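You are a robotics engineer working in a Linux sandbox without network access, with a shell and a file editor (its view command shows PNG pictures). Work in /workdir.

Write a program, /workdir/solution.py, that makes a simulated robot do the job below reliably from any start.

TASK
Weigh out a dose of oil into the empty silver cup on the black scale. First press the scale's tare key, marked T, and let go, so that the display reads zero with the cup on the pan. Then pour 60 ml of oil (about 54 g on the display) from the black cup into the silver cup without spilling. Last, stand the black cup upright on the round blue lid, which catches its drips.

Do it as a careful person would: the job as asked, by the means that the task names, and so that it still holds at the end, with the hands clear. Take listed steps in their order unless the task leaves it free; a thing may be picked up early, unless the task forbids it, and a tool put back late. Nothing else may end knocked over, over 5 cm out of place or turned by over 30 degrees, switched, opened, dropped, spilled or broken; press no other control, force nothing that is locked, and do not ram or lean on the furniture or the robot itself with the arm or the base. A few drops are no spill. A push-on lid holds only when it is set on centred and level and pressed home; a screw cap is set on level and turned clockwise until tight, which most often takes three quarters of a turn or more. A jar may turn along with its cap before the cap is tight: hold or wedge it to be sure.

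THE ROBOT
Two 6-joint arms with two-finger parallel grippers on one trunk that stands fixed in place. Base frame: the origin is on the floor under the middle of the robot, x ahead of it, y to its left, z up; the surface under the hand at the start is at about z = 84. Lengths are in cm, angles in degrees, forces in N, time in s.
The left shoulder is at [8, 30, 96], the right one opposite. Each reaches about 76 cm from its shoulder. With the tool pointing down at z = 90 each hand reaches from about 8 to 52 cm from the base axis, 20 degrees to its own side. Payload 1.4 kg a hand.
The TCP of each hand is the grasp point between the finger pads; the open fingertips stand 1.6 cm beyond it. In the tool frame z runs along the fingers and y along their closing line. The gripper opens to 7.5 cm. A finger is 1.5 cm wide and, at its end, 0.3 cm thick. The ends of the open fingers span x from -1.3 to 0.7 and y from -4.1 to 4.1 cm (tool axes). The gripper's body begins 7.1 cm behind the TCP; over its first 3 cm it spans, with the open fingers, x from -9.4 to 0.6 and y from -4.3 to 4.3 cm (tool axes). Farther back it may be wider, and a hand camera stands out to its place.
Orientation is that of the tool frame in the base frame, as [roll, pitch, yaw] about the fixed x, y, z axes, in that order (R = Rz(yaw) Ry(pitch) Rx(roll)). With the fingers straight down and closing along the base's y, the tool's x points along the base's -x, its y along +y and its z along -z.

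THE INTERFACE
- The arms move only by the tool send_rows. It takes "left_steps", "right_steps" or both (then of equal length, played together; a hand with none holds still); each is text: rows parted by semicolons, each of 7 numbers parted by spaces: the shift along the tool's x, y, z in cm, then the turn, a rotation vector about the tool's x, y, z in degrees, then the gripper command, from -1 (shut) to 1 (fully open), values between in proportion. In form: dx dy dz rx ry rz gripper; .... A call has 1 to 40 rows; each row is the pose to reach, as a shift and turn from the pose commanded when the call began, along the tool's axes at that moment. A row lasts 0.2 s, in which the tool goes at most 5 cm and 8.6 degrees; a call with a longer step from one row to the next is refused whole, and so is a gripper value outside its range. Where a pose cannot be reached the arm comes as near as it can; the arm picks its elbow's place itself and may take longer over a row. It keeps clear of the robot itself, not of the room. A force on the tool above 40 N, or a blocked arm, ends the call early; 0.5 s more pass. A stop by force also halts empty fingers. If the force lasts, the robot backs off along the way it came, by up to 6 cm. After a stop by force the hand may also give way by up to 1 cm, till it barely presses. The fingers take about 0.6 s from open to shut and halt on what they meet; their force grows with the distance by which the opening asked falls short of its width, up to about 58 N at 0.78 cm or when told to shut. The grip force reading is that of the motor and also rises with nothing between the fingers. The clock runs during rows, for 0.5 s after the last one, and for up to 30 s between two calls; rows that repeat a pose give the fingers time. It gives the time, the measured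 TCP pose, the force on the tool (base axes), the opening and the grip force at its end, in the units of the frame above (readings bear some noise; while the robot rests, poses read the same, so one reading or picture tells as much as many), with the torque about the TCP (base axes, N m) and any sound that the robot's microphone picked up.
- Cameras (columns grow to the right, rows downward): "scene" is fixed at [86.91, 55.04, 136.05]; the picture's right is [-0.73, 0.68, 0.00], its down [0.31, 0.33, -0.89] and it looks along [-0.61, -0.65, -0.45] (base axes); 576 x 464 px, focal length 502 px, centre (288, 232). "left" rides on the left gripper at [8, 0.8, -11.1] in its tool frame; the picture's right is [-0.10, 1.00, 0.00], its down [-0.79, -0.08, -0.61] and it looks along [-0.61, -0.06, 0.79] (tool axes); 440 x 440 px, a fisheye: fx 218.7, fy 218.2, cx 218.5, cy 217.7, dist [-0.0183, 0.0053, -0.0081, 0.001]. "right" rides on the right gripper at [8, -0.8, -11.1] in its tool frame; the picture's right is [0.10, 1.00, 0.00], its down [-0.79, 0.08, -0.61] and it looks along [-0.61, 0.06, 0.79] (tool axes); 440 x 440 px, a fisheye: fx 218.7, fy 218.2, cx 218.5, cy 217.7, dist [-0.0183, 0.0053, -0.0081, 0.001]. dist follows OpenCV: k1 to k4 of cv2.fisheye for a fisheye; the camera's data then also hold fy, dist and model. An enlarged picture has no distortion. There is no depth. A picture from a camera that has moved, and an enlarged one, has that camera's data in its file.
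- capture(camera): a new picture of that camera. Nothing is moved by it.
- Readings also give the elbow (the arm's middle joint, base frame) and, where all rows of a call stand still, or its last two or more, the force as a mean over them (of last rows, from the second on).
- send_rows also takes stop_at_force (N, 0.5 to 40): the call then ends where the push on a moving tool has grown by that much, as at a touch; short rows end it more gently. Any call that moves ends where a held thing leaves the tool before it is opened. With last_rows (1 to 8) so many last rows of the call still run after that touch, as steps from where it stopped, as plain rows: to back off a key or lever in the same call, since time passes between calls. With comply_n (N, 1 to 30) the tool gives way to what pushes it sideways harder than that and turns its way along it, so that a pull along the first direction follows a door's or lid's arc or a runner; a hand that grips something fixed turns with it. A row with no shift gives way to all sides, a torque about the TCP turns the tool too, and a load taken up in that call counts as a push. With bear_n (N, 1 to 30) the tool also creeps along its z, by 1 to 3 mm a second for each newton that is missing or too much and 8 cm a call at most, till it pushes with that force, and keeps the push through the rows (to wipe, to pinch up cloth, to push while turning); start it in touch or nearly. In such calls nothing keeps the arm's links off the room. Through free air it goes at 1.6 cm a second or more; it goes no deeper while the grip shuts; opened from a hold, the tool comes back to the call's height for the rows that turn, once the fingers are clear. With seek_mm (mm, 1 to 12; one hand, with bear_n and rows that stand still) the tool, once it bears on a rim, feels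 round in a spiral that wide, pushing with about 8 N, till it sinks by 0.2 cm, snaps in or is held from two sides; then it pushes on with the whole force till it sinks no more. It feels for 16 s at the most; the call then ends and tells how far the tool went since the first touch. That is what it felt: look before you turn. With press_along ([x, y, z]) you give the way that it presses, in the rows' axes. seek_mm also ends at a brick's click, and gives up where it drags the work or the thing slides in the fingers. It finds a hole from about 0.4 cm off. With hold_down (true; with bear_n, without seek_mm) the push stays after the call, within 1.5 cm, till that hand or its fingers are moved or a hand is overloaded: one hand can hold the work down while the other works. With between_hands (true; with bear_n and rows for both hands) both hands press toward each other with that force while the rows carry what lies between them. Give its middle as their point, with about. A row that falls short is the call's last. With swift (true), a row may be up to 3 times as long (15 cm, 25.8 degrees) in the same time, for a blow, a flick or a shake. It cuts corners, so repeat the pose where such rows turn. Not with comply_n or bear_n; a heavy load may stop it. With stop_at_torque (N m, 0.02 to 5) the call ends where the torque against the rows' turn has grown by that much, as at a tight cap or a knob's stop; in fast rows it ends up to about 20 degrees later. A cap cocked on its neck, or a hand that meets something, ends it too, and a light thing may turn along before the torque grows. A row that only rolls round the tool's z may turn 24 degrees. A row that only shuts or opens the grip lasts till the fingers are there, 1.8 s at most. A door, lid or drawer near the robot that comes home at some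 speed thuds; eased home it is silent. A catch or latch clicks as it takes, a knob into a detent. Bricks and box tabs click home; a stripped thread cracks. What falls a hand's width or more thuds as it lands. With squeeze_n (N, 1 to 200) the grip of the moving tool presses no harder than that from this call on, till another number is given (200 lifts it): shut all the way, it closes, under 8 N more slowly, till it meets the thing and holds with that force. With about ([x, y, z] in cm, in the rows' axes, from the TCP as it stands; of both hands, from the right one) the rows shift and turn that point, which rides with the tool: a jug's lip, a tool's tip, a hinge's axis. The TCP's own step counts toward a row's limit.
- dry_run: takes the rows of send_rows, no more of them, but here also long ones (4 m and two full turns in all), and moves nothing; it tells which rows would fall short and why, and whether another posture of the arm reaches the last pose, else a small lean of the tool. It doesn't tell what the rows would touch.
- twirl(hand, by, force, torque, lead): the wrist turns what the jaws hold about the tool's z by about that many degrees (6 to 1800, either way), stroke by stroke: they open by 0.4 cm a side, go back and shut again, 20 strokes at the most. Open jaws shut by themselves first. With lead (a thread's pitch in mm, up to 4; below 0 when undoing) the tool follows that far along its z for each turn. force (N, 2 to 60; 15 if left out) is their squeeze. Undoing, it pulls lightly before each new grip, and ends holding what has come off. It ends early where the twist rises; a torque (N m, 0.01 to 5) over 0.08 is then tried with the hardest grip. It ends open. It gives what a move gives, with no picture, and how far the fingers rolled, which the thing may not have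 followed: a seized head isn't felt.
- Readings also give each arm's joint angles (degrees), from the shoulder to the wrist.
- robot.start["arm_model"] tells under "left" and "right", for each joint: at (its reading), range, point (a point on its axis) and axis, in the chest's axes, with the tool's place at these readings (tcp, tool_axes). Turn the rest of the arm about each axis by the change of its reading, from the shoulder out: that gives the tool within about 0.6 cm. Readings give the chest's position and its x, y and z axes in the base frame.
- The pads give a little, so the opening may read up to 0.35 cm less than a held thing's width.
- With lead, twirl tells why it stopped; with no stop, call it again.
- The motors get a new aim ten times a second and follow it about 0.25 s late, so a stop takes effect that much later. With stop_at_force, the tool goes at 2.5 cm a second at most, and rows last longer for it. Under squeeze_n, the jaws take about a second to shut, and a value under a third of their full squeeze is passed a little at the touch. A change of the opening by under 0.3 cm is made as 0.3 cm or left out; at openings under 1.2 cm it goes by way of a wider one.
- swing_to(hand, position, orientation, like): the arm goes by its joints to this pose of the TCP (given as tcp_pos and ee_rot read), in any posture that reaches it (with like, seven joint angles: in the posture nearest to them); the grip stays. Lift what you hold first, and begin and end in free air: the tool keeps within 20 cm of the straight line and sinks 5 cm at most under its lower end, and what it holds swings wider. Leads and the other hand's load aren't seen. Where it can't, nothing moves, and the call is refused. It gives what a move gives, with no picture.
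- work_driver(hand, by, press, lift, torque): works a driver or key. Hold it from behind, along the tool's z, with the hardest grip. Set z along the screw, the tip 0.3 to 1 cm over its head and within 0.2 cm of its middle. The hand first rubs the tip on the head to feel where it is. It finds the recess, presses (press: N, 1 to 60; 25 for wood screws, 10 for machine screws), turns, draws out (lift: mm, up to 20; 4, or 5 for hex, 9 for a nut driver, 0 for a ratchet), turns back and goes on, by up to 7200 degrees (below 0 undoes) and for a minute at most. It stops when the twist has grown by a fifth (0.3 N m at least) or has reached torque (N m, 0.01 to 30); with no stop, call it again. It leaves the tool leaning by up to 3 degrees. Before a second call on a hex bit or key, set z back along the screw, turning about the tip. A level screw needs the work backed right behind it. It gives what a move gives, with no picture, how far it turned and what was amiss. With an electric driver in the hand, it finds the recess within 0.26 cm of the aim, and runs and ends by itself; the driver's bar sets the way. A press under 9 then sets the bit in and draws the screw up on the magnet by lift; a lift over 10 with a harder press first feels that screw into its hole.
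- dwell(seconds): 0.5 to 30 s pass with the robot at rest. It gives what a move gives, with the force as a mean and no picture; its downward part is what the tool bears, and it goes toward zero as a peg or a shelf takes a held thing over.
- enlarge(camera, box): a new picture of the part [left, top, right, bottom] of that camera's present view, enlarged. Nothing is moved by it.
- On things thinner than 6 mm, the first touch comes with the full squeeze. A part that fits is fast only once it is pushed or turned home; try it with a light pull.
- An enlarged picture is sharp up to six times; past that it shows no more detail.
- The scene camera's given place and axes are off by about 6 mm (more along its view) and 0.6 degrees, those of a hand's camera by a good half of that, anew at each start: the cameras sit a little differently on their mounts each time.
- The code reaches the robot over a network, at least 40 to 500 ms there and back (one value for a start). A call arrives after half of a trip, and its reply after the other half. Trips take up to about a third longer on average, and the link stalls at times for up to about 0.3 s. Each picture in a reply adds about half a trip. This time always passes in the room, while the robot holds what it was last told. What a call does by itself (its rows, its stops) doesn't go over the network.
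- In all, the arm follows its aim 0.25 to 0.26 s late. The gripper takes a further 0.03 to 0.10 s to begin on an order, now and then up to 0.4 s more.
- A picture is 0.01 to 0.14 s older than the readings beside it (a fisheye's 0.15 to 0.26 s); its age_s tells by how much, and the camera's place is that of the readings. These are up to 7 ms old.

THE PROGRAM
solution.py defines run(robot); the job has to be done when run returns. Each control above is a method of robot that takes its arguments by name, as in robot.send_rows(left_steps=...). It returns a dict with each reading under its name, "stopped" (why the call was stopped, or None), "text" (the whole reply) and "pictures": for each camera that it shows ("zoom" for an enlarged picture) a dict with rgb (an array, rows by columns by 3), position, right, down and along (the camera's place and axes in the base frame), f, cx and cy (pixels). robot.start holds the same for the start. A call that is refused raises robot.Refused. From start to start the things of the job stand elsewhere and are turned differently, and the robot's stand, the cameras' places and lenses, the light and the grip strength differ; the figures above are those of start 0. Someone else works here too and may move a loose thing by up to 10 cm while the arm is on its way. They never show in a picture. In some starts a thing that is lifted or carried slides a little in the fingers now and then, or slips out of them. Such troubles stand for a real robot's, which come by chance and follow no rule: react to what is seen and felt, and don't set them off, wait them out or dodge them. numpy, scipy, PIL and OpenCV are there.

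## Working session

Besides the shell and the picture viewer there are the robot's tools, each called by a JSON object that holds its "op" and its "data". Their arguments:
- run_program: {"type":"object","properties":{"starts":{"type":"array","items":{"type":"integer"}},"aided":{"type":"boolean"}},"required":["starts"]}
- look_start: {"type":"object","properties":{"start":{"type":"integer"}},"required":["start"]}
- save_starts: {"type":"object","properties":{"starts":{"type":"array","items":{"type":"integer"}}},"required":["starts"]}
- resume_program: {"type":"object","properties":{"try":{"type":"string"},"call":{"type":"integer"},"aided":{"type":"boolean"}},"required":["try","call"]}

Start 0 reads:
t: 0.0
left_tcp_pos: [39.51, 30.32, 88.98]
left_ee_rot: [179.5, -0.4, -180.0]
left_contact_force: [-0.1, 0.3, 0.0]
left_moment: [-0.01, 0.0, -0.05]
left_gripper_width: 7.49
left_grip_force: 0.0
left_joint angles: [-0.3, 26.4, 0.0, 92.7, 61.3, 90.5, -0.3]
left_elbow: [19.8, 30.11, 119.61]
right_tcp_pos: [39.79, -30.29, 88.43]
right_ee_rot: [-179.7, 0.2, -179.9]
right_contact_force: [0.7, 0.5, -0.5]
right_moment: [-0.04, 0.0, 0.01]
right_gripper_width: 7.49
right_grip_force: 0.1
right_joint angles: [-0.3, 26.8, 0.0, 93.2, 59.8, 90.3, -0.3]
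right_elbow: [19.88, -30.11, 119.6]
chest position: [0.0, -0.01, 96.01]
chest axes: [[1.0, 0.0, 0.0], [0.0, 1.0, 0.0], [0.0, 0.0, 1.0]]
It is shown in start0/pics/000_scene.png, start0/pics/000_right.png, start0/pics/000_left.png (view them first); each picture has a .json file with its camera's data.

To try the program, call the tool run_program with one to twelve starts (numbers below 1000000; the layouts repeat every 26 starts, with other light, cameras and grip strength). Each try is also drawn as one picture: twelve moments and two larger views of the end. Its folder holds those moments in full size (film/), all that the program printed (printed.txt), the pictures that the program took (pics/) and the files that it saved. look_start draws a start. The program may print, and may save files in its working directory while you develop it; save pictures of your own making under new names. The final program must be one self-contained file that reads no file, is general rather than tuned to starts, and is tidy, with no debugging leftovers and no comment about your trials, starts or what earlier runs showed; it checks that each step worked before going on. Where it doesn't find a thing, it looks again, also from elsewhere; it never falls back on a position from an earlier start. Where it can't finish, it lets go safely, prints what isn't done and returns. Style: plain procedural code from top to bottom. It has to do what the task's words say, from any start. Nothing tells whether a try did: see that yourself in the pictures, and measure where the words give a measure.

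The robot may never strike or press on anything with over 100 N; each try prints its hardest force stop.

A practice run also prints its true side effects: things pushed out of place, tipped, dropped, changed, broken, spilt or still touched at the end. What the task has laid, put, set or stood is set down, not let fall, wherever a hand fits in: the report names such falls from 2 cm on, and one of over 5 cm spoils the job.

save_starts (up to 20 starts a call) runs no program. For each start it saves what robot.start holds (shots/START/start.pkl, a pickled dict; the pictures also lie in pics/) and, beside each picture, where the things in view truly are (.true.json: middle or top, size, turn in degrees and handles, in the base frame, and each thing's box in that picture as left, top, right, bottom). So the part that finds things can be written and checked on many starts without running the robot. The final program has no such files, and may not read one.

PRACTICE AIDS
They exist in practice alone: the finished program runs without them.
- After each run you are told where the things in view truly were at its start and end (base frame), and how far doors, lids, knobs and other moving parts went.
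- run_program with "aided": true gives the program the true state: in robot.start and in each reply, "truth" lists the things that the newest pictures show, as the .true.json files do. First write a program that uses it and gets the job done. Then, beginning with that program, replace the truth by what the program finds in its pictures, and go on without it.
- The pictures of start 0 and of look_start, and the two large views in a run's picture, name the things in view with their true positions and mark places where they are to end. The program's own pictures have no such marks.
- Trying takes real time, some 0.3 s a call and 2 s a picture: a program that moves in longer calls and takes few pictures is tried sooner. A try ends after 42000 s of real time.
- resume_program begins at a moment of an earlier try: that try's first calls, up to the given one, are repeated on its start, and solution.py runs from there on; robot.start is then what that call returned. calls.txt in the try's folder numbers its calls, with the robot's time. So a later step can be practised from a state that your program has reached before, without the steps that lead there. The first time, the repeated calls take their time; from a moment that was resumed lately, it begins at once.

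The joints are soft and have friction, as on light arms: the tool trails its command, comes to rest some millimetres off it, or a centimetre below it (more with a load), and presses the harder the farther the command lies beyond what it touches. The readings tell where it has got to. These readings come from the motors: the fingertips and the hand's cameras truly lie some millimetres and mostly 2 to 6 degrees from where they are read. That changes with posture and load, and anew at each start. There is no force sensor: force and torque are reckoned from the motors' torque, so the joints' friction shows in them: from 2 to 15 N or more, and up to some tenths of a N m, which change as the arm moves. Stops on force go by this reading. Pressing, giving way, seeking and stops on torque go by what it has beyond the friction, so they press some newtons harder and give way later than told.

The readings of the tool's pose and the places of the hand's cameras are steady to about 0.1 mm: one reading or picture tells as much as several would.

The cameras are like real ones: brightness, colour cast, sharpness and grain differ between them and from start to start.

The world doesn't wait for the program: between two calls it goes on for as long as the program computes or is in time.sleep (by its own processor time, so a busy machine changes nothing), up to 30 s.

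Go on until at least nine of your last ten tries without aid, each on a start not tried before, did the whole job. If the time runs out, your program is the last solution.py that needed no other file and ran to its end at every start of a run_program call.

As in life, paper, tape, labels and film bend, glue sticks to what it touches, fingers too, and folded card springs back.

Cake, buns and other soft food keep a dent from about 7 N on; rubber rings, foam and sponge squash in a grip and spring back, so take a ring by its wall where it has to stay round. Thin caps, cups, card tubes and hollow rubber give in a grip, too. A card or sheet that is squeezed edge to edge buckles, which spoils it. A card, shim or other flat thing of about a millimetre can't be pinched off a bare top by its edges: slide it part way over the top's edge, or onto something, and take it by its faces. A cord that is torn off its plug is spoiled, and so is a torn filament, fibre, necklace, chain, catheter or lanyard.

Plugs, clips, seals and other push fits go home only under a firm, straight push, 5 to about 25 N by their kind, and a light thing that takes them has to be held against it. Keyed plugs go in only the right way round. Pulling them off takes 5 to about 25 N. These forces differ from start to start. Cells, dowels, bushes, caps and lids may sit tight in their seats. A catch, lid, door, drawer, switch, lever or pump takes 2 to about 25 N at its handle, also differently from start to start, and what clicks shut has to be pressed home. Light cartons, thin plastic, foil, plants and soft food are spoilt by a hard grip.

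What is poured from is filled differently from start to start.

```bash
cd /workdir; ls -laR . | head -50; cat start0/pics/*.json; nproc; free -g; python3 -c "import cv2, scipy, numpy; print(cv2.__version__, scipy.__version__, numpy.__version__)"
```

```text
.:
total 16
drwxr-xr-x  4 agent agent 4096 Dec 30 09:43 .
drwxr-xr-x 22 root  root  4096 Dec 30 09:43 ..
drwxr-xr-x  2 agent agent 4096 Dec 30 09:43 pics
drwxr-xr-x  3 agent agent 4096 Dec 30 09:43 start0

./pics:
total 8
drwxr-xr-x 2 agent agent 4096 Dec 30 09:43 .
drwxr-xr-x 4 agent agent 4096 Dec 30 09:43 ..

./start0:
total 12
drwxr-xr-x 3 agent agent 4096 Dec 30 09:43 .
drwxr-xr-x 4 agent agent 4096 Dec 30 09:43 ..
drwxr-xr-x 2 agent agent 4096 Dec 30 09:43 pics

./start0/pics:
total 1012
drwxr-xr-x 2 agent agent   4096 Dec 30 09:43 .
drwxr-xr-x 3 agent agent   4096 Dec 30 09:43 ..
-rw-r--r-- 1 agent agent    273 Jan  1  1970 000_left.json
-rw-r--r-- 1 agent agent 295351 Jan  1  1970 000_left.png
-rw-r--r-- 1 agent agent    271 Jan  1  1970 000_right.json
-rw-r--r-- 1 agent agent 278352 Jan  1  1970 000_right.png
-rw-r--r-- 1 agent agent    195 Jan  1  1970 000_scene.json
-rw-r--r-- 1 agent agent 437661 Jan  1  1970 000_scene.png
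{"position": [31.51, 31.09, 100.16], "right": [0.0972, 0.9953, 0.0058], "down": [0.7914, -0.0809, 0.6059], "along": [0.6035, -0.0544, -0.7955], "f": 218.7, "cx": 218.5, "cy": 217.7, "fy": 218.2, "dist": [-0.0183, 0.0053, -0.0081, 0.001], "model": "fisheye", "age_s": 0.182}{"position": [31.72, -31.07, 99.52], "right": [-0.0991, 0.995, -0.0074], "down": [0.7842, 0.0826, 0.615], "along": [0.6126, 0.0551, -0.7885], "f": 218.7, "cx": 218.5, "cy": 217.7, "fy": 218.2, "dist": [-0.0183, 0.0053, -0.0081, 0.001], "model": "fisheye", "age_s": 0.244}{"position": [86.91, 55.04, 136.05], "right": [-0.7296, 0.6838, 0.0], "down": [0.3071, 0.3277, -0.8935], "along": [-0.611, -0.6519, -0.4491], "f": 502.5, "cx": 288.0, "cy": 232.0, "age_s": 0.046}2
               total        used        free      shared  buff/cache   available
Mem:               3           0           3           0           0           3
Swap:              0           0           0
4.12.0 1.16.1 2.3.5
```

View /workdir/start0/pics/000_scene.png

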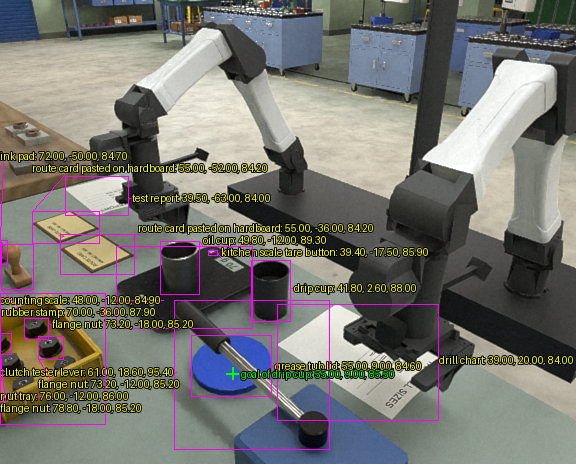

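View /workdir/start0/pics/000_right.png

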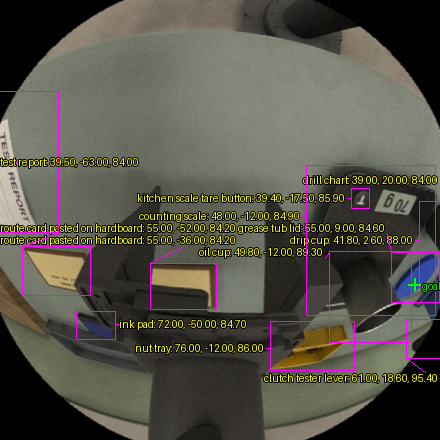

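View /workdir/start0/pics/000_left.png

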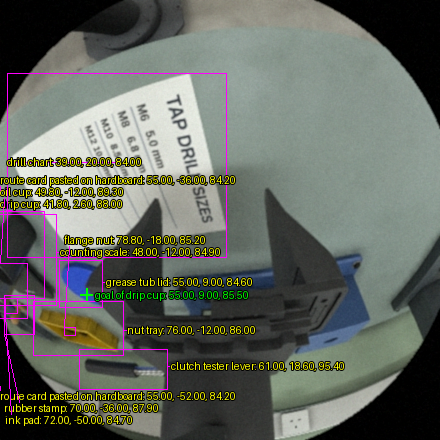

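{"op": "save_starts", "data": {"starts": [0,1,2,3,4,5,6,7,8,9,10,11,12,13,14,15,16,17,18,19]}}

```text
shots/0: start.pkl, pics/000_scene.true.json, pics/000_right.true.json, pics/000_left.true.json
shots/1: start.pkl, pics/000_scene.true.json, pics/000_right.true.json, pics/000_left.true.json
shots/2: start.pkl, pics/000_scene.true.json, pics/000_right.true.json, pics/000_left.true.json
shots/3: start.pkl, pics/000_scene.true.json, pics/000_right.true.json, pics/000_left.true.json
shots/4: start.pkl, pics/000_scene.true.json, pics/000_right.true.json, pics/000_left.true.json
shots/5: start.pkl, pics/000_scene.true.json, pics/000_right.true.json, pics/000_left.true.json
shots/6: start.pkl, pics/000_scene.true.json, pics/000_right.true.json, pics/000_left.true.json
shots/7: start.pkl, pics/000_scene.true.json, pics/000_right.true.json, pics/000_left.true.json
shots/8: start.pkl, pics/000_scene.true.json, pics/000_right.true.json, pics/000_left.true.json
shots/9: start.pkl, pics/000_scene.true.json, pics/000_right.true.json, pics/000_left.true.json
shots/10: start.pkl, pics/000_scene.true.json, pics/000_right.true.json, pics/000_left.true.json
shots/11: start.pkl, pics/000_scene.true.json, pics/000_right.true.json, pics/000_left.true.json
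shots/12: start.pkl, pics/000_scene.true.json, pics/000_right.true.json, pics/000_left.true.json
shots/13: start.pkl, pics/000_scene.true.json, pics/000_right.true.json, pics/000_left.true.json
shots/14: start.pkl, pics/000_scene.true.json, pics/000_right.true.json, pics/000_left.true.json
shots/15: start.pkl, pics/000_scene.true.json, pics/000_right.true.json, pics/000_left.true.json
shots/16: start.pkl, pics/000_scene.true.json, pics/000_right.true.json, pics/000_left.true.json
shots/17: start.pkl, pics/000_scene.true.json, pics/000_right.true.json, pics/000_left.true.json
shots/18: start.pkl, pics/000_scene.true.json, pics/000_right.true.json, pics/000_left.true.json
shots/19: start.pkl, pics/000_scene.true.json, pics/000_right.true.json, pics/000_left.true.json
```

{"op": "save_starts", "data": {"starts": [20,21,22,23,24,25]}}

```text
shots/20: start.pkl, pics/000_scene.true.json, pics/000_right.true.json, pics/000_left.true.json
shots/21: start.pkl, pics/000_scene.true.json, pics/000_right.true.json, pics/000_left.true.json
shots/22: start.pkl, pics/000_scene.true.json, pics/000_right.true.json, pics/000_left.true.json
shots/23: start.pkl, pics/000_scene.true.json, pics/000_right.true.json, pics/000_left.true.json
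shots/24: start.pkl, pics/000_scene.true.json, pics/000_right.true.json, pics/000_left.true.json
shots/25: start.pkl, pics/000_scene.true.json, pics/000_right.true.json, pics/000_left.true.json
```

```bash
cd /workdir; ls shots/0 shots/0/pics; cat shots/0/pics/000_scene.true.json; echo; python3 -c "
import pickle
s=pickle.load(open('shots/0/start.pkl','rb'))
for k,v in s.items():
    if k=='pictures':
        for c,p in v.items(): print(c,{a:(b if a!='rgb' else b.shape) for a,b in p.items()})
    else: print(k,':',v)
"
```

```text
shots/0:
pics
start.pkl

shots/0/pics:
000_left.json
000_left.png
000_left.true.json
000_right.json
000_right.png
000_right.true.json
000_scene.json
000_scene.png
000_scene.true.json
{"time_s": 0.0, "things": [{"name": "kitchen scale tare button", "centre": [39.4, -17.5, 85.9], "handles": [[39.4, -17.5, 86.1]], "moves": "slides", "axis": [0.0, 0.0, -1.0], "now": -0.0, "shut_open": [0.0, 0.2], "box": [208, 250, 217, 255]}, {"name": "drip cup", "centre": [41.8, 2.6, 88.0], "size": [6.4, 6.2, 8.0], "yaw": -139.0, "tilt": 0, "foot_top_z": [84.0, 92.0], "box": [251, 260, 290, 321]}, {"name": "oil cup", "centre": [49.8, -12.0, 89.3], "size": [6.4, 6.2, 7.0], "yaw": 0.0, "tilt": 0, "foot_top_z": [85.8, 92.8], "box": [160, 241, 199, 294]}, {"name": "grease tub lid", "centre": [55.0, 9.0, 84.6], "size": [11.6, 11.6, 1.2], "yaw": 0.0, "tilt": 0, "foot_top_z": [84.0, 85.2], "box": [191, 335, 271, 396]}, {"name": "drill chart", "centre": [39.0, 20.0, 84.0], "corners": [[45.8, 30.9, 84.0], [31.1, 30.1, 84.0], [32.2, 9.1, 84.0], [46.9, 9.9, 84.0]], "top_z": 84.2, "own_corners": [[32.2, 9.1, 84.0], [46.9, 9.9, 84.0], [45.8, 30.9, 84.0], [31.1, 30.1, 84.0]], "lies_open": 1.0, "box": [277, 304, 438, 420]}, {"name": "route card pasted on hardboard", "centre":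 [55.0, -36.0, 84.2], "size": [13.2, 9.2, 0.3], "yaw": -86.0, "tilt": 0, "foot_top_z": [84.0, 84.3], "box": [60, 234, 134, 274]}, {"name": "counting scale", "centre": [48.0, -12.0, 84.9], "size": [17.0, 22.0, 1.8], "yaw": -90.0, "tilt": 0, "foot_top_z": [84.0, 85.8], "box": [116, 246, 252, 328]}, {"name": "clutch tester lever", "centre": [61.0, 18.6, 95.4], "handles": [[61.0, 11.5, 96.1]], "moves": "turns", "axis": [0.0, 0.0, -1.0], "pivot": [61.0, 31.0, 94.3], "now": -0.0, "shut_open": [0.0, 70.0], "box": [174, 300, 329, 449]}, {"name": "route card pasted on hardboard", "centre": [55.0, -52.0, 84.2], "size": [13.2, 9.2, 0.3], "yaw": -86.0, "tilt": 0, "foot_top_z": [84.0, 84.3], "box": [32, 211, 99, 243]}, {"name": "rubber stamp", "centre": [70.0, -36.0, 87.9], "size": [6.2, 3.2, 7.8], "yaw": -90.0, "tilt": 0, "foot_top_z": [84.0, 91.8], "handles": [[70.0, -36.0, 90.1]], "box": [1, 244, 33, 289]}, {"name": "test report", "centre": [39.5, -63.0, 84.0], "corners": [[32.5, -52.2, 84.0], [31.7, -73.2, 84.0], [46.5, -73.8, 84.0], [47.3, -52.8, 84.0]], "top_z": 84.2, "own_corners": [[31.7, -73.2, 84.0], [46.5, -73.8, 84.0], [47.3, -52.8, 84.0], [32.5, -52.2, 84.0]], "lies_open": 1.0, "box": [65, 176, 128, 215]}, {"name": "flange nut", "centre": [73.2, -18.0, 85.2], "size": [3.3, 2.9, 1.8], "yaw": -79.0, "tilt": 0, "foot_top_z": [84.3, 86.1], "box": [24, 318, 48, 339]}, {"name": "ink pad", "centre": [72.0, -50.0, 84.7], "size": [11.0, 8.0, 1.4], "yaw": -90.0, "tilt": 0, "foot_top_z": [84.0, 85.4], "box": [0, 240, 7, 264]}, {"name": "flange nut", "centre": [73.2, -12.0, 85.2], "size": [3.3, 2.9, 1.8], "yaw": -87.0, "tilt": 0, "foot_top_z": [84.3, 86.1], "box": [38, 336, 63, 359]}, {"name": "nut tray", "centre": [76.0, -12.0, 86.0], "size": [19.2, 13.2, 4.0], "yaw": -90.0, "tilt":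 0, "foot_top_z": [84.0, 88.0], "box": [0, 293, 105, 424]}, {"name": "flange nut", "centre": [78.8, -18.0, 85.2], "size": [3.3, 2.9, 1.8], "yaw": -78.0, "tilt": 0, "foot_top_z": [84.3, 86.1], "box": [0, 333, 11, 354]}]}
stopped : None
text : t: 0.0
left_tcp_pos: [39.51, 30.32, 88.98]
left_ee_rot: [179.5, -0.4, -180.0]
left_contact_force: [-0.1, 0.3, 0.0]
left_moment: [-0.01, 0.0, -0.05]
left_gripper_width: 7.49
left_grip_force: 0.0
left_joint angles: [-0.3, 26.4, 0.0, 92.7, 61.3, 90.5, -0.3]
left_elbow: [19.8, 30.11, 119.61]
right_tcp_pos: [39.79, -30.29, 88.43]
right_ee_rot: [-179.7, 0.2, -179.9]
right_contact_force: [0.7, 0.5, -0.5]
right_moment: [-0.04, 0.0, 0.01]
right_gripper_width: 7.49
right_grip_force: 0.1
right_joint angles: [-0.3, 26.8, 0.0, 93.2, 59.8, 90.3, -0.3]
right_elbow: [19.88, -30.11, 119.6]
chest position: [0.0, -0.01, 96.01]
chest axes: [[1.0, 0.0, 0.0], [0.0, 1.0, 0.0], [0.0, 0.0, 1.0]]
t : 0.0
left_tcp_pos : [39.51, 30.32, 88.98]
left_ee_rot : [179.5, -0.4, -180.0]
left_contact_force : [-0.1, 0.3, 0.0]
left_moment : [-0.01, 0.0, -0.05]
left_gripper_width : 7.49
left_grip_force : 0.0
left_joint angles : [-0.3, 26.4, 0.0, 92.7, 61.3, 90.5, -0.3]
left_elbow : [19.8, 30.11, 119.61]
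right_tcp_pos : [39.79, -30.29, 88.43]
right_ee_rot : [-179.7, 0.2, -179.9]
right_contact_force : [0.7, 0.5, -0.5]
right_moment : [-0.04, 0.0, 0.01]
right_gripper_width : 7.49
right_grip_force : 0.1
right_joint angles : [-0.3, 26.8, 0.0, 93.2, 59.8, 90.3, -0.3]
right_elbow : [19.88, -30.11, 119.6]
chest position : [0.0, -0.01, 96.01]
chest axes : [[1.0, 0.0, 0.0], [0.0, 1.0, 0.0], [0.0, 0.0, 1.0]]
scene {'position': array([ 86.91,  55.04, 136.05]), 'right': array([-0.7296,  0.6838,  0.    ]), 'down': array([ 0.3071,  0.3277, -0.8935]), 'along': array([-0.611 , -0.6519, -0.4491]), 'f': 502.5, 'cx': 288.0, 'cy': 232.0, 'age_s': 0.046, 'rgb': (464, 576, 3)}
right {'position': array([ 31.72, -31.07,  99.52]), 'right': array([-0.0991,  0.995 , -0.0074]), 'down': array([0.7842, 0.0826, 0.615 ]), 'along': array([ 0.6126,  0.0551, -0.7885]), 'f': 218.7, 'cx': 218.5, 'cy': 217.7, 'fy': 218.2, 'dist': array([-0.0183,  0.0053, -0.0081,  0.001 ]), 'model': 'fisheye', 'age_s': 0.244, 'rgb': (440, 440, 3)}
left {'position': array([ 31.51,  31.09, 100.16]), 'right': array([0.0972, 0.9953, 0.0058]), 'down': array([ 0.7914, -0.0809,  0.6059]), 'along': array([ 0.6035, -0.0544, -0.7955]), 'f': 218.7, 'cx': 218.5, 'cy': 217.7, 'fy': 218.2, 'dist': array([-0.0183,  0.0053, -0.0081,  0.001 ]), 'model': 'fisheye', 'age_s': 0.182, 'rgb': (440, 440, 3)}
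arm_model : {'left': {'at': [-0.26, 26.44, 0.0, 92.66, 61.33, 90.49, -0.27], 'range': [[-148.0, 173.0], [-88.0, 118.0], [0.0, 0.0], [2.0, 175.0], [-88.0, 88.0], [2.0, 178.0], [-118.0, 118.0]], 'point': [[6.0, 30.0, -4.09], [8.0, 30.01, 0.0], [8.0, 30.01, 0.0], [19.75, 30.06, 23.64], [44.08, 30.17, 16.96], [47.97, 30.19, 9.54], [44.0, 30.2, 6.04]], 'axis': [[0.0, 0.0, -1.0], [-0.0045, 1.0, 0.0], [0.0, 0.0, 0.0], [-0.0045, 1.0, 0.0], [-0.0045, 1.0, 0.0], [1.0, 0.0045, -0.0076], [0.0076, -0.0085, 0.9999]], 'slides': [False, False, False, False, False, False, False], 'tcp': [39.5, 30.31, -7.03], 'tool_axes': [[-1.0, 0.0002, 0.0076], [0.0003, 1.0, 0.0085], [-0.0076, 0.0085, -0.9999]]}, 'right': {'at': [-0.28, 26.78, 0.0, 93.24, 59.76, 90.3, -0.34], 'range': [[-148.0, 173.0], [-88.0, 118.0], [0.0, 0.0], [2.0, 175.0], [-88.0, 88.0], [2.0, 178.0], [-118.0, 118.0]], 'point': [[6.0, -30.0, -4.09], [8.0, -30.01, 0.0], [8.0, -30.01, 0.0], [19.89, -30.06, 23.57], [44.11, -30.18, 16.51], [48.09, -30.2, 9.12], [44.15, -30.2, 5.58]], 'axis': [[0.0, 0.0, 1.0], [0.0048, 1.0, 0.0], [0.0, 0.0, 0.0], [0.0048, 1.0, 0.0], [0.0048, 1.0, 0.0], [-1.0, 0.0048, -0.004], [0.004, -0.0053, -1.0]], 'slides': [False, False, False, False, False, False, False], 'tcp': [39.8, -30.28, -7.54], 'tool_axes': [[-1.0, -0.0011, -0.004], [-0.001, 1.0, -0.0053], [0.004, -0.0053, -1.0]]}}
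```

```bash
cd /workdir; mkdir -p v; python3 -c "
from PIL import Image, ImageDraw
for g in range(3):
    W=Image.new('RGB',(576*3,464*3))
    for i in range(9):
        n=g*9+i
        if n>25: break
        im=Image.open(f'shots/{n}/pics/000_scene.png').convert('RGB')
        ImageDraw.Draw(im).text((5,5),str(n),fill=(255,0,0))
        W.paste(im,(576*(i%3),464*(i//3)))
    W.save(f'v/m{g}.png')
"
```

```text
(no output)
```

View /workdir/v/m0.png

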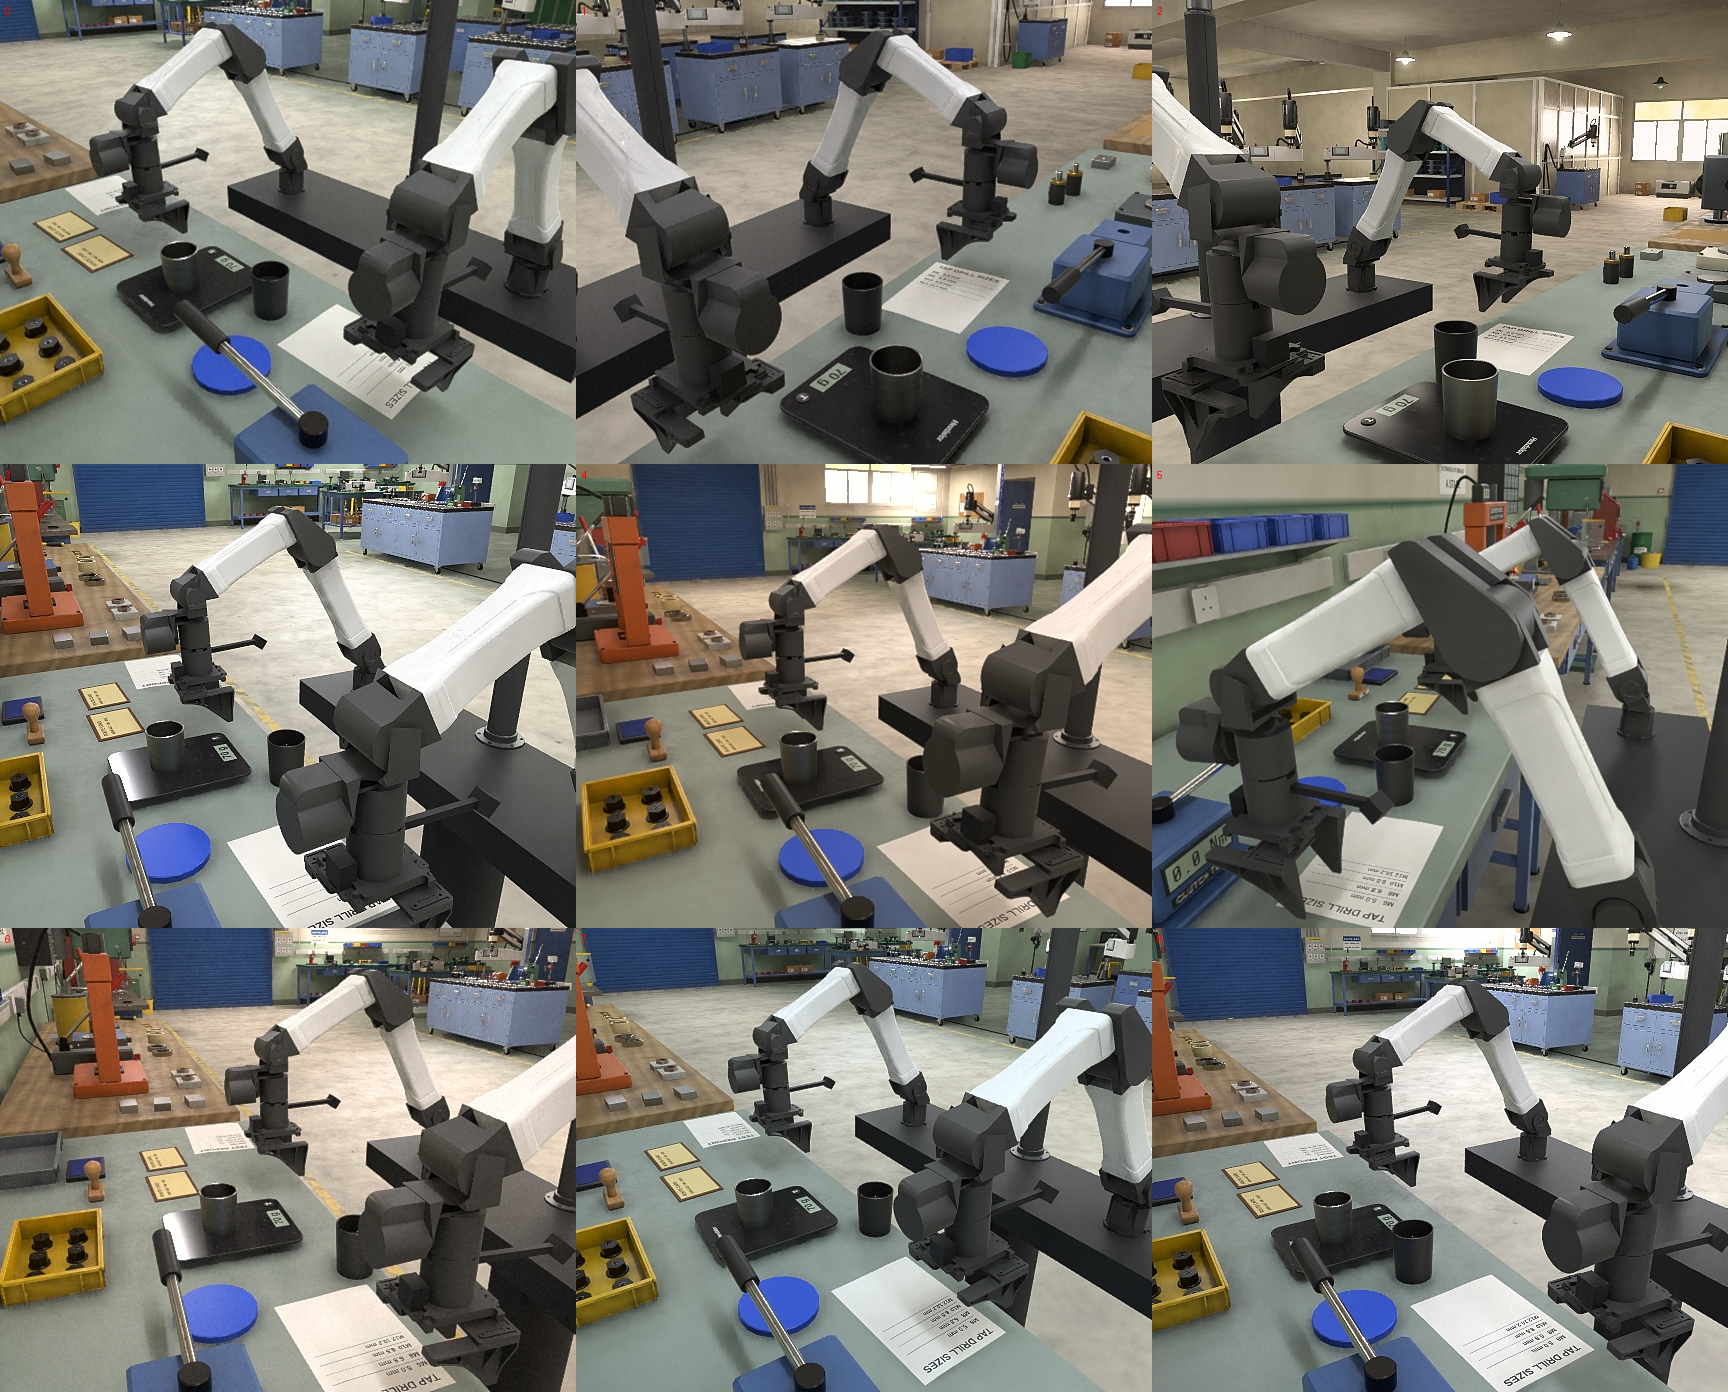

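```bash
cd /workdir; python3 -c "
import json,pickle,numpy as np
for n in range(26):
    T={}
    for c in ['scene','left','right']:
        for t in json.load(open(f'shots/{n}/pics/000_{c}.true.json'))['things']:
            T[t['name']]=t
    s=pickle.load(open(f'shots/{n}/start.pkl','rb'))
    g=lambda k:(T[k]['centre'],T[k].get('yaw'),T[k].get('size')) if k in T else None
    print(n,'cam',s['pictures']['scene']['position'],s['pictures']['scene']['f'],'L',s['left_tcp_pos'],'R',s['right_tcp_pos'], s['chest position'])
    for k in ['counting scale','kitchen scale tare button','oil cup','drip cup','grease tub lid','clutch tester lever']:
        print('    ',k,g(k))
    print('     ',[k for k in T if k not in ['counting scale','kitchen scale tare button','oil cup','drip cup','grease tub lid','clutch tester lever']]) if n<3 else None
"
```

```text
0 cam [ 86.91  55.04 136.05] 502.5 L [39.51, 30.32, 88.98] R [39.79, -30.29, 88.43] [0.0, -0.01, 96.01]
     counting scale ([48.0, -12.0, 84.9], -90.0, [17.0, 22.0, 1.8])
     kitchen scale tare button ([39.4, -17.5, 85.9], None, None)
     oil cup ([49.8, -12.0, 89.3], 0.0, [6.4, 6.2, 7.0])
     drip cup ([41.8, 2.6, 88.0], -139.0, [6.4, 6.2, 8.0])
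     grease tub lid ([55.0, 9.0, 84.6], 0.0, [11.6, 11.6, 1.2])
     clutch tester lever ([61.0, 18.6, 95.4], None, None)
      ['drill chart', 'route card pasted on hardboard', 'rubber stamp', 'test report', 'flange nut', 'ink pad', 'nut tray']
1 cam [ 87.04 -59.76 133.4 ] 588.6 L [39.7, 30.23, 88.54] R [39.43, -30.09, 88.44] [-0.01, 0.0, 96.0]
     counting scale ([53.0, -12.0, 84.9], -90.0, [17.0, 22.0, 1.8])
     kitchen scale tare button ([44.4, -17.5, 85.9], None, None)
     oil cup ([54.8, -12.0, 89.3], 0.0, [6.4, 6.2, 7.0])
     drip cup ([38.4, 3.1, 88.0], 152.0, [6.4, 6.2, 8.0])
     grease tub lid ([60.0, 9.0, 84.6], 0.0, [11.6, 11.6, 1.2])
     clutch tester lever ([66.0, 18.6, 95.4], None, None)
      ['drill chart', 'route card pasted on hardboard', 'inspection bench middle drawer', 'inspection bench right drawer', 'test report', 'rubber stamp']
2 cam [ 91.53 -65.59 117.43] 577.2 L [39.81, 29.97, 88.57] R [39.7, -29.75, 88.46] [-0.01, 0.01, 96.0]
     counting scale ([58.0, -12.0, 84.9], -90.0, [17.0, 22.0, 1.8])
     kitchen scale tare button ([49.4, -17.5, 85.9], None, None)
     oil cup ([59.8, -12.0, 89.3], 0.0, [6.4, 6.2, 7.0])
     drip cup ([48.8, 2.3, 88.0], 144.0, [6.4, 6.2, 8.0])
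     grease tub lid ([65.0, 9.0, 84.6], 0.0, [11.6, 11.6, 1.2])
     clutch tester lever ([71.0, 18.6, 95.4], None, None)
      ['drill chart', 'inspection bench middle drawer', 'route card pasted on hardboard', 'inspection bench right drawer', 'test report', 'rubber stamp']
3 cam [ 71.54  67.   134.92] 547.9 L [39.86, 30.29, 88.62] R [39.9, -30.32, 88.46] [0.01, 0.01, 96.0]
     counting scale ([53.0, -17.0, 84.9], -90.0, [17.0, 22.0, 1.8])
     kitchen scale tare button ([44.4, -22.5, 85.9], None, None)
     oil cup ([54.8, -17.0, 89.3], 0.0, [6.4, 6.2, 7.0])
     drip cup ([37.0, -6.8, 88.0], -101.0, [6.4, 6.2, 8.0])
     grease tub lid ([60.0, 4.0, 84.6], 0.0, [11.6, 11.6, 1.2])
     clutch tester lever ([66.0, 13.6, 95.4], None, None)
4 cam [ 78.03  64.91 127.64] 523.7 L [39.39, 30.24, 89.27] R [39.69, -30.18, 88.44] [0.0, 0.0, 96.0]
     counting scale ([48.0, -12.0, 84.9], -90.0, [17.0, 22.0, 1.8])
     kitchen scale tare button ([39.4, -17.5, 85.9], None, None)
     oil cup ([49.8, -12.0, 89.3], 0.0, [6.4, 6.2, 7.0])
     drip cup ([35.1, 4.7, 88.0], -86.0, [6.4, 6.2, 8.0])
     grease tub lid ([55.0, 9.0, 84.6], 0.0, [11.6, 11.6, 1.2])
     clutch tester lever ([61.0, 18.6, 95.4], None, None)
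5 cam [  9.56  70.96 128.98] 526.5 L [39.79, 30.26, 88.54] R [39.93, -30.3, 88.48] [-0.01, -0.01, 95.99]
     counting scale ([48.0, -12.0, 84.9], -90.0, [17.0, 22.0, 1.8])
     kitchen scale tare button ([39.4, -17.5, 85.9], None, None)
     oil cup ([49.8, -12.0, 89.3], 0.0, [6.4, 6.2, 7.0])
     drip cup ([42.2, 3.8, 88.0], -161.0, [6.4, 6.2, 8.0])
     grease tub lid ([55.0, 9.0, 84.6], 0.0, [11.6, 11.6, 1.2])
     clutch tester lever ([61.0, 18.6, 95.4], None, None)
6 cam [ 75.3   71.   131.77] 546.1 L [39.68, 30.08, 88.5] R [39.77, -29.73, 88.44] [-0.01, -0.0, 95.99]
     counting scale ([58.0, -12.0, 84.9], -90.0, [17.0, 22.0, 1.8])
     kitchen scale tare button ([49.4, -17.5, 85.9], None, None)
     oil cup ([59.8, -12.0, 89.3], 0.0, [6.4, 6.2, 7.0])
     drip cup ([42.1, 4.8, 88.0], 28.0, [6.4, 6.2, 8.0])
     grease tub lid ([65.0, 9.0, 84.6], 0.0, [11.6, 11.6, 1.2])
     clutch tester lever ([71.0, 18.6, 95.4], None, None)
7 cam [ 85.13  67.28 134.89] 501.9 L [39.83, 30.0, 88.56] R [39.8, -29.78, 88.42] [-0.0, 0.01, 96.0]
     counting scale ([58.0, -7.0, 84.9], -90.0, [17.0, 22.0, 1.8])
     kitchen scale tare button ([49.4, -12.5, 85.9], None, None)
     oil cup ([59.8, -7.0, 89.3], 0.0, [6.4, 6.2, 7.0])
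     drip cup ([41.8, 4.3, 88.0], -107.0, [6.4, 6.2, 8.0])
     grease tub lid ([65.0, 14.0, 84.6], 0.0, [11.6, 11.6, 1.2])
     clutch tester lever ([71.0, 23.6, 95.4], None, None)
8 cam [ 87.82  65.23 131.17] 558.9 L [39.72, 30.31, 88.56] R [39.87, -30.3, 88.47] [0.01, -0.0, 96.0]
     counting scale ([58.0, -17.0, 84.9], -90.0, [17.0, 22.0, 1.8])
     kitchen scale tare button ([49.4, -22.5, 85.9], None, None)
     oil cup ([59.8, -17.0, 89.3], 0.0, [6.4, 6.2, 7.0])
     drip cup ([52.6, -2.2, 88.0], -7.0, [6.4, 6.2, 8.0])
     grease tub lid ([65.0, 4.0, 84.6], 0.0, [11.6, 11.6, 1.2])
     clutch tester lever ([71.0, 13.6, 95.4], None, None)
9 cam [ 76.01  69.56 134.16] 569.9 L [39.79, 29.91, 88.54] R [39.73, -30.12, 88.48] [0.0, -0.0, 96.01]
     counting scale ([58.0, -17.0, 84.9], -90.0, [17.0, 22.0, 1.8])
     kitchen scale tare button ([49.4, -22.5, 85.9], None, None)
     oil cup ([59.8, -17.0, 89.3], 0.0, [6.4, 6.2, 7.0])
     drip cup ([50.8, -2.9, 88.0], 145.0, [6.4, 6.2, 8.0])
     grease tub lid ([65.0, 4.0, 84.6], 0.0, [11.6, 11.6, 1.2])
     clutch tester lever ([71.0, 13.6, 95.4], None, None)
10 cam [ 77.67  66.89 131.23] 570.2 L [39.84, 30.06, 88.63] R [39.76, -30.29, 88.47] [0.01, -0.01, 96.01]
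     counting scale ([53.0, -17.0, 84.9], -90.0, [17.0, 22.0, 1.8])
     kitchen scale tare button ([44.4, -22.5, 85.9], None, None)
     oil cup ([54.8, -17.0, 89.3], 0.0, [6.4, 6.2, 7.0])
     drip cup ([45.4, -0.4, 88.0], -59.0, [6.4, 6.2, 8.0])
     grease tub lid ([60.0, 4.0, 84.6], 0.0, [11.6, 11.6, 1.2])
     clutch tester lever ([66.0, 13.6, 95.4], None, None)
11 cam [ 71.54 -69.86 137.43] 598.5 L [39.86, 29.94, 88.54] R [39.77, -29.92, 88.44] [-0.02, 0.01, 96.0]
     counting scale ([58.0, -17.0, 84.9], -90.0, [17.0, 22.0, 1.8])
     kitchen scale tare button ([49.4, -22.5, 85.9], None, None)
     oil cup ([59.8, -17.0, 89.3], 0.0, [6.4, 6.2, 7.0])
     drip cup ([50.9, -0.4, 88.0], 70.0, [6.4, 6.2, 8.0])
     grease tub lid ([65.0, 4.0, 84.6], 0.0, [11.6, 11.6, 1.2])
     clutch tester lever ([71.0, 13.6, 95.4], None, None)
12 cam [ 88.62 -57.86 135.58] 606.4 L [39.83, 30.17, 88.53] R [39.73, -30.16, 88.43] [-0.02, 0.01, 95.99]
     counting scale ([53.0, -12.0, 84.9], -90.0, [17.0, 22.0, 1.8])
     kitchen scale tare button ([44.4, -17.5, 85.9], None, None)
     oil cup ([54.8, -12.0, 89.3], 0.0, [6.4, 6.2, 7.0])
     drip cup ([36.5, -2.2, 88.0], -154.0, [6.4, 6.2, 8.0])
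     grease tub lid ([60.0, 9.0, 84.6], 0.0, [11.6, 11.6, 1.2])
     clutch tester lever ([66.0, 18.6, 95.4], None, None)
13 cam [ 79.74  63.59 120.05] 624.4 L [39.75, 29.99, 88.94] R [39.67, -30.33, 88.68] [-0.01, -0.0, 96.0]
     counting scale ([48.0, -17.0, 84.9], -90.0, [17.0, 22.0, 1.8])
     kitchen scale tare button ([39.4, -22.5, 85.9], None, None)
     oil cup ([49.8, -17.0, 89.3], 0.0, [6.4, 6.2, 7.0])
     drip cup ([31.0, -6.0, 88.0], 179.0, [6.4, 6.2, 8.0])
     grease tub lid ([55.0, 4.0, 84.6], 0.0, [11.6, 11.6, 1.2])
     clutch tester lever ([61.0, 13.6, 95.4], None, None)
14 cam [ 64.12 -78.2  118.06] 580.3 L [39.79, 30.23, 88.57] R [39.64, -30.25, 88.46] [-0.01, 0.01, 96.0]
     counting scale ([58.0, -12.0, 84.9], -90.0, [17.0, 22.0, 1.8])
     kitchen scale tare button ([49.4, -17.5, 85.9], None, None)
     oil cup ([59.8, -12.0, 89.3], 0.0, [6.4, 6.2, 7.0])
     drip cup ([42.2, 2.7, 88.0], -93.0, [6.4, 6.2, 8.0])
     grease tub lid ([65.0, 9.0, 84.6], 0.0, [11.6, 11.6, 1.2])
     clutch tester lever ([71.0, 18.6, 95.4], None, None)
15 cam [-22.44 -94.6  150.52] 637.4 L [39.7, 29.77, 88.56] R [39.8, -29.79, 88.44] [-0.02, 0.0, 95.99]
     counting scale ([48.0, -7.0, 84.9], -90.0, [17.0, 22.0, 1.8])
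     kitchen scale tare button ([39.4, -12.5, 85.9], None, None)
     oil cup ([49.8, -7.0, 89.3], 0.0, [6.4, 6.2, 7.0])
     drip cup ([32.4, 8.5, 88.0], 173.0, [6.4, 6.2, 8.0])
     grease tub lid ([55.0, 14.0, 84.6], 0.0, [11.6, 11.6, 1.2])
     clutch tester lever ([61.0, 23.6, 95.4], None, None)
16 cam [ 87.19  58.72 135.55] 503.0 L [39.82, 29.75, 88.58] R [39.74, -30.1, 88.43] [-0.0, 0.01, 96.0]
     counting scale ([53.0, -12.0, 84.9], -90.0, [17.0, 22.0, 1.8])
     kitchen scale tare button ([44.4, -17.5, 85.9], None, None)
     oil cup ([54.8, -12.0, 89.3], 0.0, [6.4, 6.2, 7.0])
     drip cup ([38.2, 2.7, 88.0], -136.0, [6.4, 6.2, 8.0])
     grease tub lid ([60.0, 9.0, 84.6], 0.0, [11.6, 11.6, 1.2])
     clutch tester lever ([66.0, 18.6, 95.4], None, None)
17 cam [ 84.61  59.61 137.81] 505.2 L [39.33, 30.24, 88.92] R [39.8, -30.05, 88.44] [-0.01, -0.0, 95.99]
     counting scale ([53.0, -12.0, 84.9], -90.0, [17.0, 22.0, 1.8])
     kitchen scale tare button ([44.4, -17.5, 85.9], None, None)
     oil cup ([54.8, -12.0, 89.3], 0.0, [6.4, 6.2, 7.0])
     drip cup ([39.5, 4.9, 88.0], -11.0, [6.4, 6.2, 8.0])
     grease tub lid ([60.0, 9.0, 84.6], 0.0, [11.6, 11.6, 1.2])
     clutch tester lever ([66.0, 18.6, 95.4], None, None)
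18 cam [ 79.51  64.99 134.28] 521.2 L [39.85, 29.94, 88.6] R [39.91, -30.07, 88.51] [0.0, 0.0, 95.99]
     counting scale ([53.0, -12.0, 84.9], -90.0, [17.0, 22.0, 1.8])
     kitchen scale tare button ([44.4, -17.5, 85.9], None, None)
     oil cup ([54.8, -12.0, 89.3], 0.0, [6.4, 6.2, 7.0])
     drip cup ([37.1, 1.8, 88.0], 99.0, [6.4, 6.2, 8.0])
     grease tub lid ([60.0, 9.0, 84.6], 0.0, [11.6, 11.6, 1.2])
     clutch tester lever ([66.0, 18.6, 95.4], None, None)
19 cam [ 78.26 105.5  142.98] 637.4 L [39.72, 30.1, 88.48] R [39.86, -30.3, 88.41] [0.01, -0.02, 95.99]
     counting scale ([53.0, -7.0, 84.9], -90.0, [17.0, 22.0, 1.8])
     kitchen scale tare button ([44.4, -12.5, 85.9], None, None)
     oil cup ([54.8, -7.0, 89.3], 0.0, [6.4, 6.2, 7.0])
     drip cup ([39.3, 8.1, 88.0], 64.0, [6.4, 6.2, 8.0])
     grease tub lid ([60.0, 14.0, 84.6], 0.0, [11.6, 11.6, 1.2])
     clutch tester lever ([66.0, 23.6, 95.4], None, None)
20 cam [ 84.05 -70.08 121.11] 545.3 L [39.35, 29.78, 88.92] R [39.77, -30.09, 88.46] [0.01, 0.0, 95.99]
     counting scale ([58.0, -17.0, 84.9], -90.0, [17.0, 22.0, 1.8])
     kitchen scale tare button ([49.4, -22.5, 85.9], None, None)
     oil cup ([59.8, -17.0, 89.3], 0.0, [6.4, 6.2, 7.0])
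     drip cup ([53.6, -3.2, 88.0], -94.0, [6.4, 6.2, 8.0])
     grease tub lid ([65.0, 4.0, 84.6], 0.0, [11.6, 11.6, 1.2])
     clutch tester lever ([71.0, 13.6, 95.4], None, None)
21 cam [ 79.99 -70.26 133.16] 637.4 L [40.0, 30.07, 88.74] R [39.98, -29.95, 88.59] [0.0, -0.0, 96.0]
     counting scale ([58.0, -7.0, 84.9], -90.0, [17.0, 22.0, 1.8])
     kitchen scale tare button ([49.4, -12.5, 85.9], None, None)
     oil cup ([59.8, -7.0, 89.3], 0.0, [6.4, 6.2, 7.0])
     drip cup ([45.1, 8.6, 88.0], -168.0, [6.4, 6.2, 8.0])
     grease tub lid ([65.0, 14.0, 84.6], 0.0, [11.6, 11.6, 1.2])
     clutch tester lever ([71.0, 23.6, 95.4], None, None)
22 cam [ 86.01  58.42 138.03] 503.6 L [39.68, 30.02, 88.52] R [39.76, -29.97, 88.43] [-0.01, -0.01, 95.99]
     counting scale ([53.0, -12.0, 84.9], -90.0, [17.0, 22.0, 1.8])
     kitchen scale tare button ([44.4, -17.5, 85.9], None, None)
     oil cup ([54.8, -12.0, 89.3], 0.0, [6.4, 6.2, 7.0])
     drip cup ([46.6, 2.1, 88.0], 180.0, [6.4, 6.2, 8.0])
     grease tub lid ([60.0, 9.0, 84.6], 0.0, [11.6, 11.6, 1.2])
     clutch tester lever ([66.0, 18.6, 95.4], None, None)
23 cam [ 71.33 -77.21 123.03] 637.4 L [39.82, 29.77, 88.7] R [39.4, -30.05, 88.54] [-0.02, 0.01, 96.0]
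     counting scale ([58.0, -7.0, 84.9], -90.0, [17.0, 22.0, 1.8])
     kitchen scale tare button ([49.4, -12.5, 85.9], None, None)
     oil cup ([59.8, -7.0, 89.3], 0.0, [6.4, 6.2, 7.0])
     drip cup ([44.8, 7.2, 88.0], 155.0, [6.4, 6.2, 8.0])
     grease tub lid ([65.0, 14.0, 84.6], 0.0, [11.6, 11.6, 1.2])
     clutch tester lever ([71.0, 23.6, 95.4], None, None)
24 cam [ 89.47  97.67 140.9 ] 637.4 L [39.76, 29.83, 88.5] R [39.75, -30.03, 88.41] [0.01, 0.01, 95.99]
     counting scale ([53.0, -17.0, 84.9], -90.0, [17.0, 22.0, 1.8])
     kitchen scale tare button ([44.4, -22.5, 85.9], None, None)
     oil cup ([54.8, -17.0, 89.3], 0.0, [6.4, 6.2, 7.0])
     drip cup ([45.4, -1.3, 88.0], 126.0, [6.4, 6.2, 8.0])
     grease tub lid ([60.0, 4.0, 84.6], 0.0, [11.6, 11.6, 1.2])
     clutch tester lever ([66.0, 13.6, 95.4], None, None)
25 cam [ 89.67  60.57 135.89] 506.4 L [39.73, 30.03, 88.58] R [39.92, -29.8, 88.46] [-0.01, 0.01, 96.0]
     counting scale ([58.0, -12.0, 84.9], -90.0, [17.0, 22.0, 1.8])
     kitchen scale tare button ([49.4, -17.5, 85.9], None, None)
     oil cup ([59.8, -12.0, 89.3], 0.0, [6.4, 6.2, 7.0])
     drip cup ([44.7, 4.0, 88.0], 8.0, [6.4, 6.2, 8.0])
     grease tub lid ([65.0, 9.0, 84.6], 0.0, [11.6, 11.6, 1.2])
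     clutch tester lever ([71.0, 18.6, 95.4], None, None)
```

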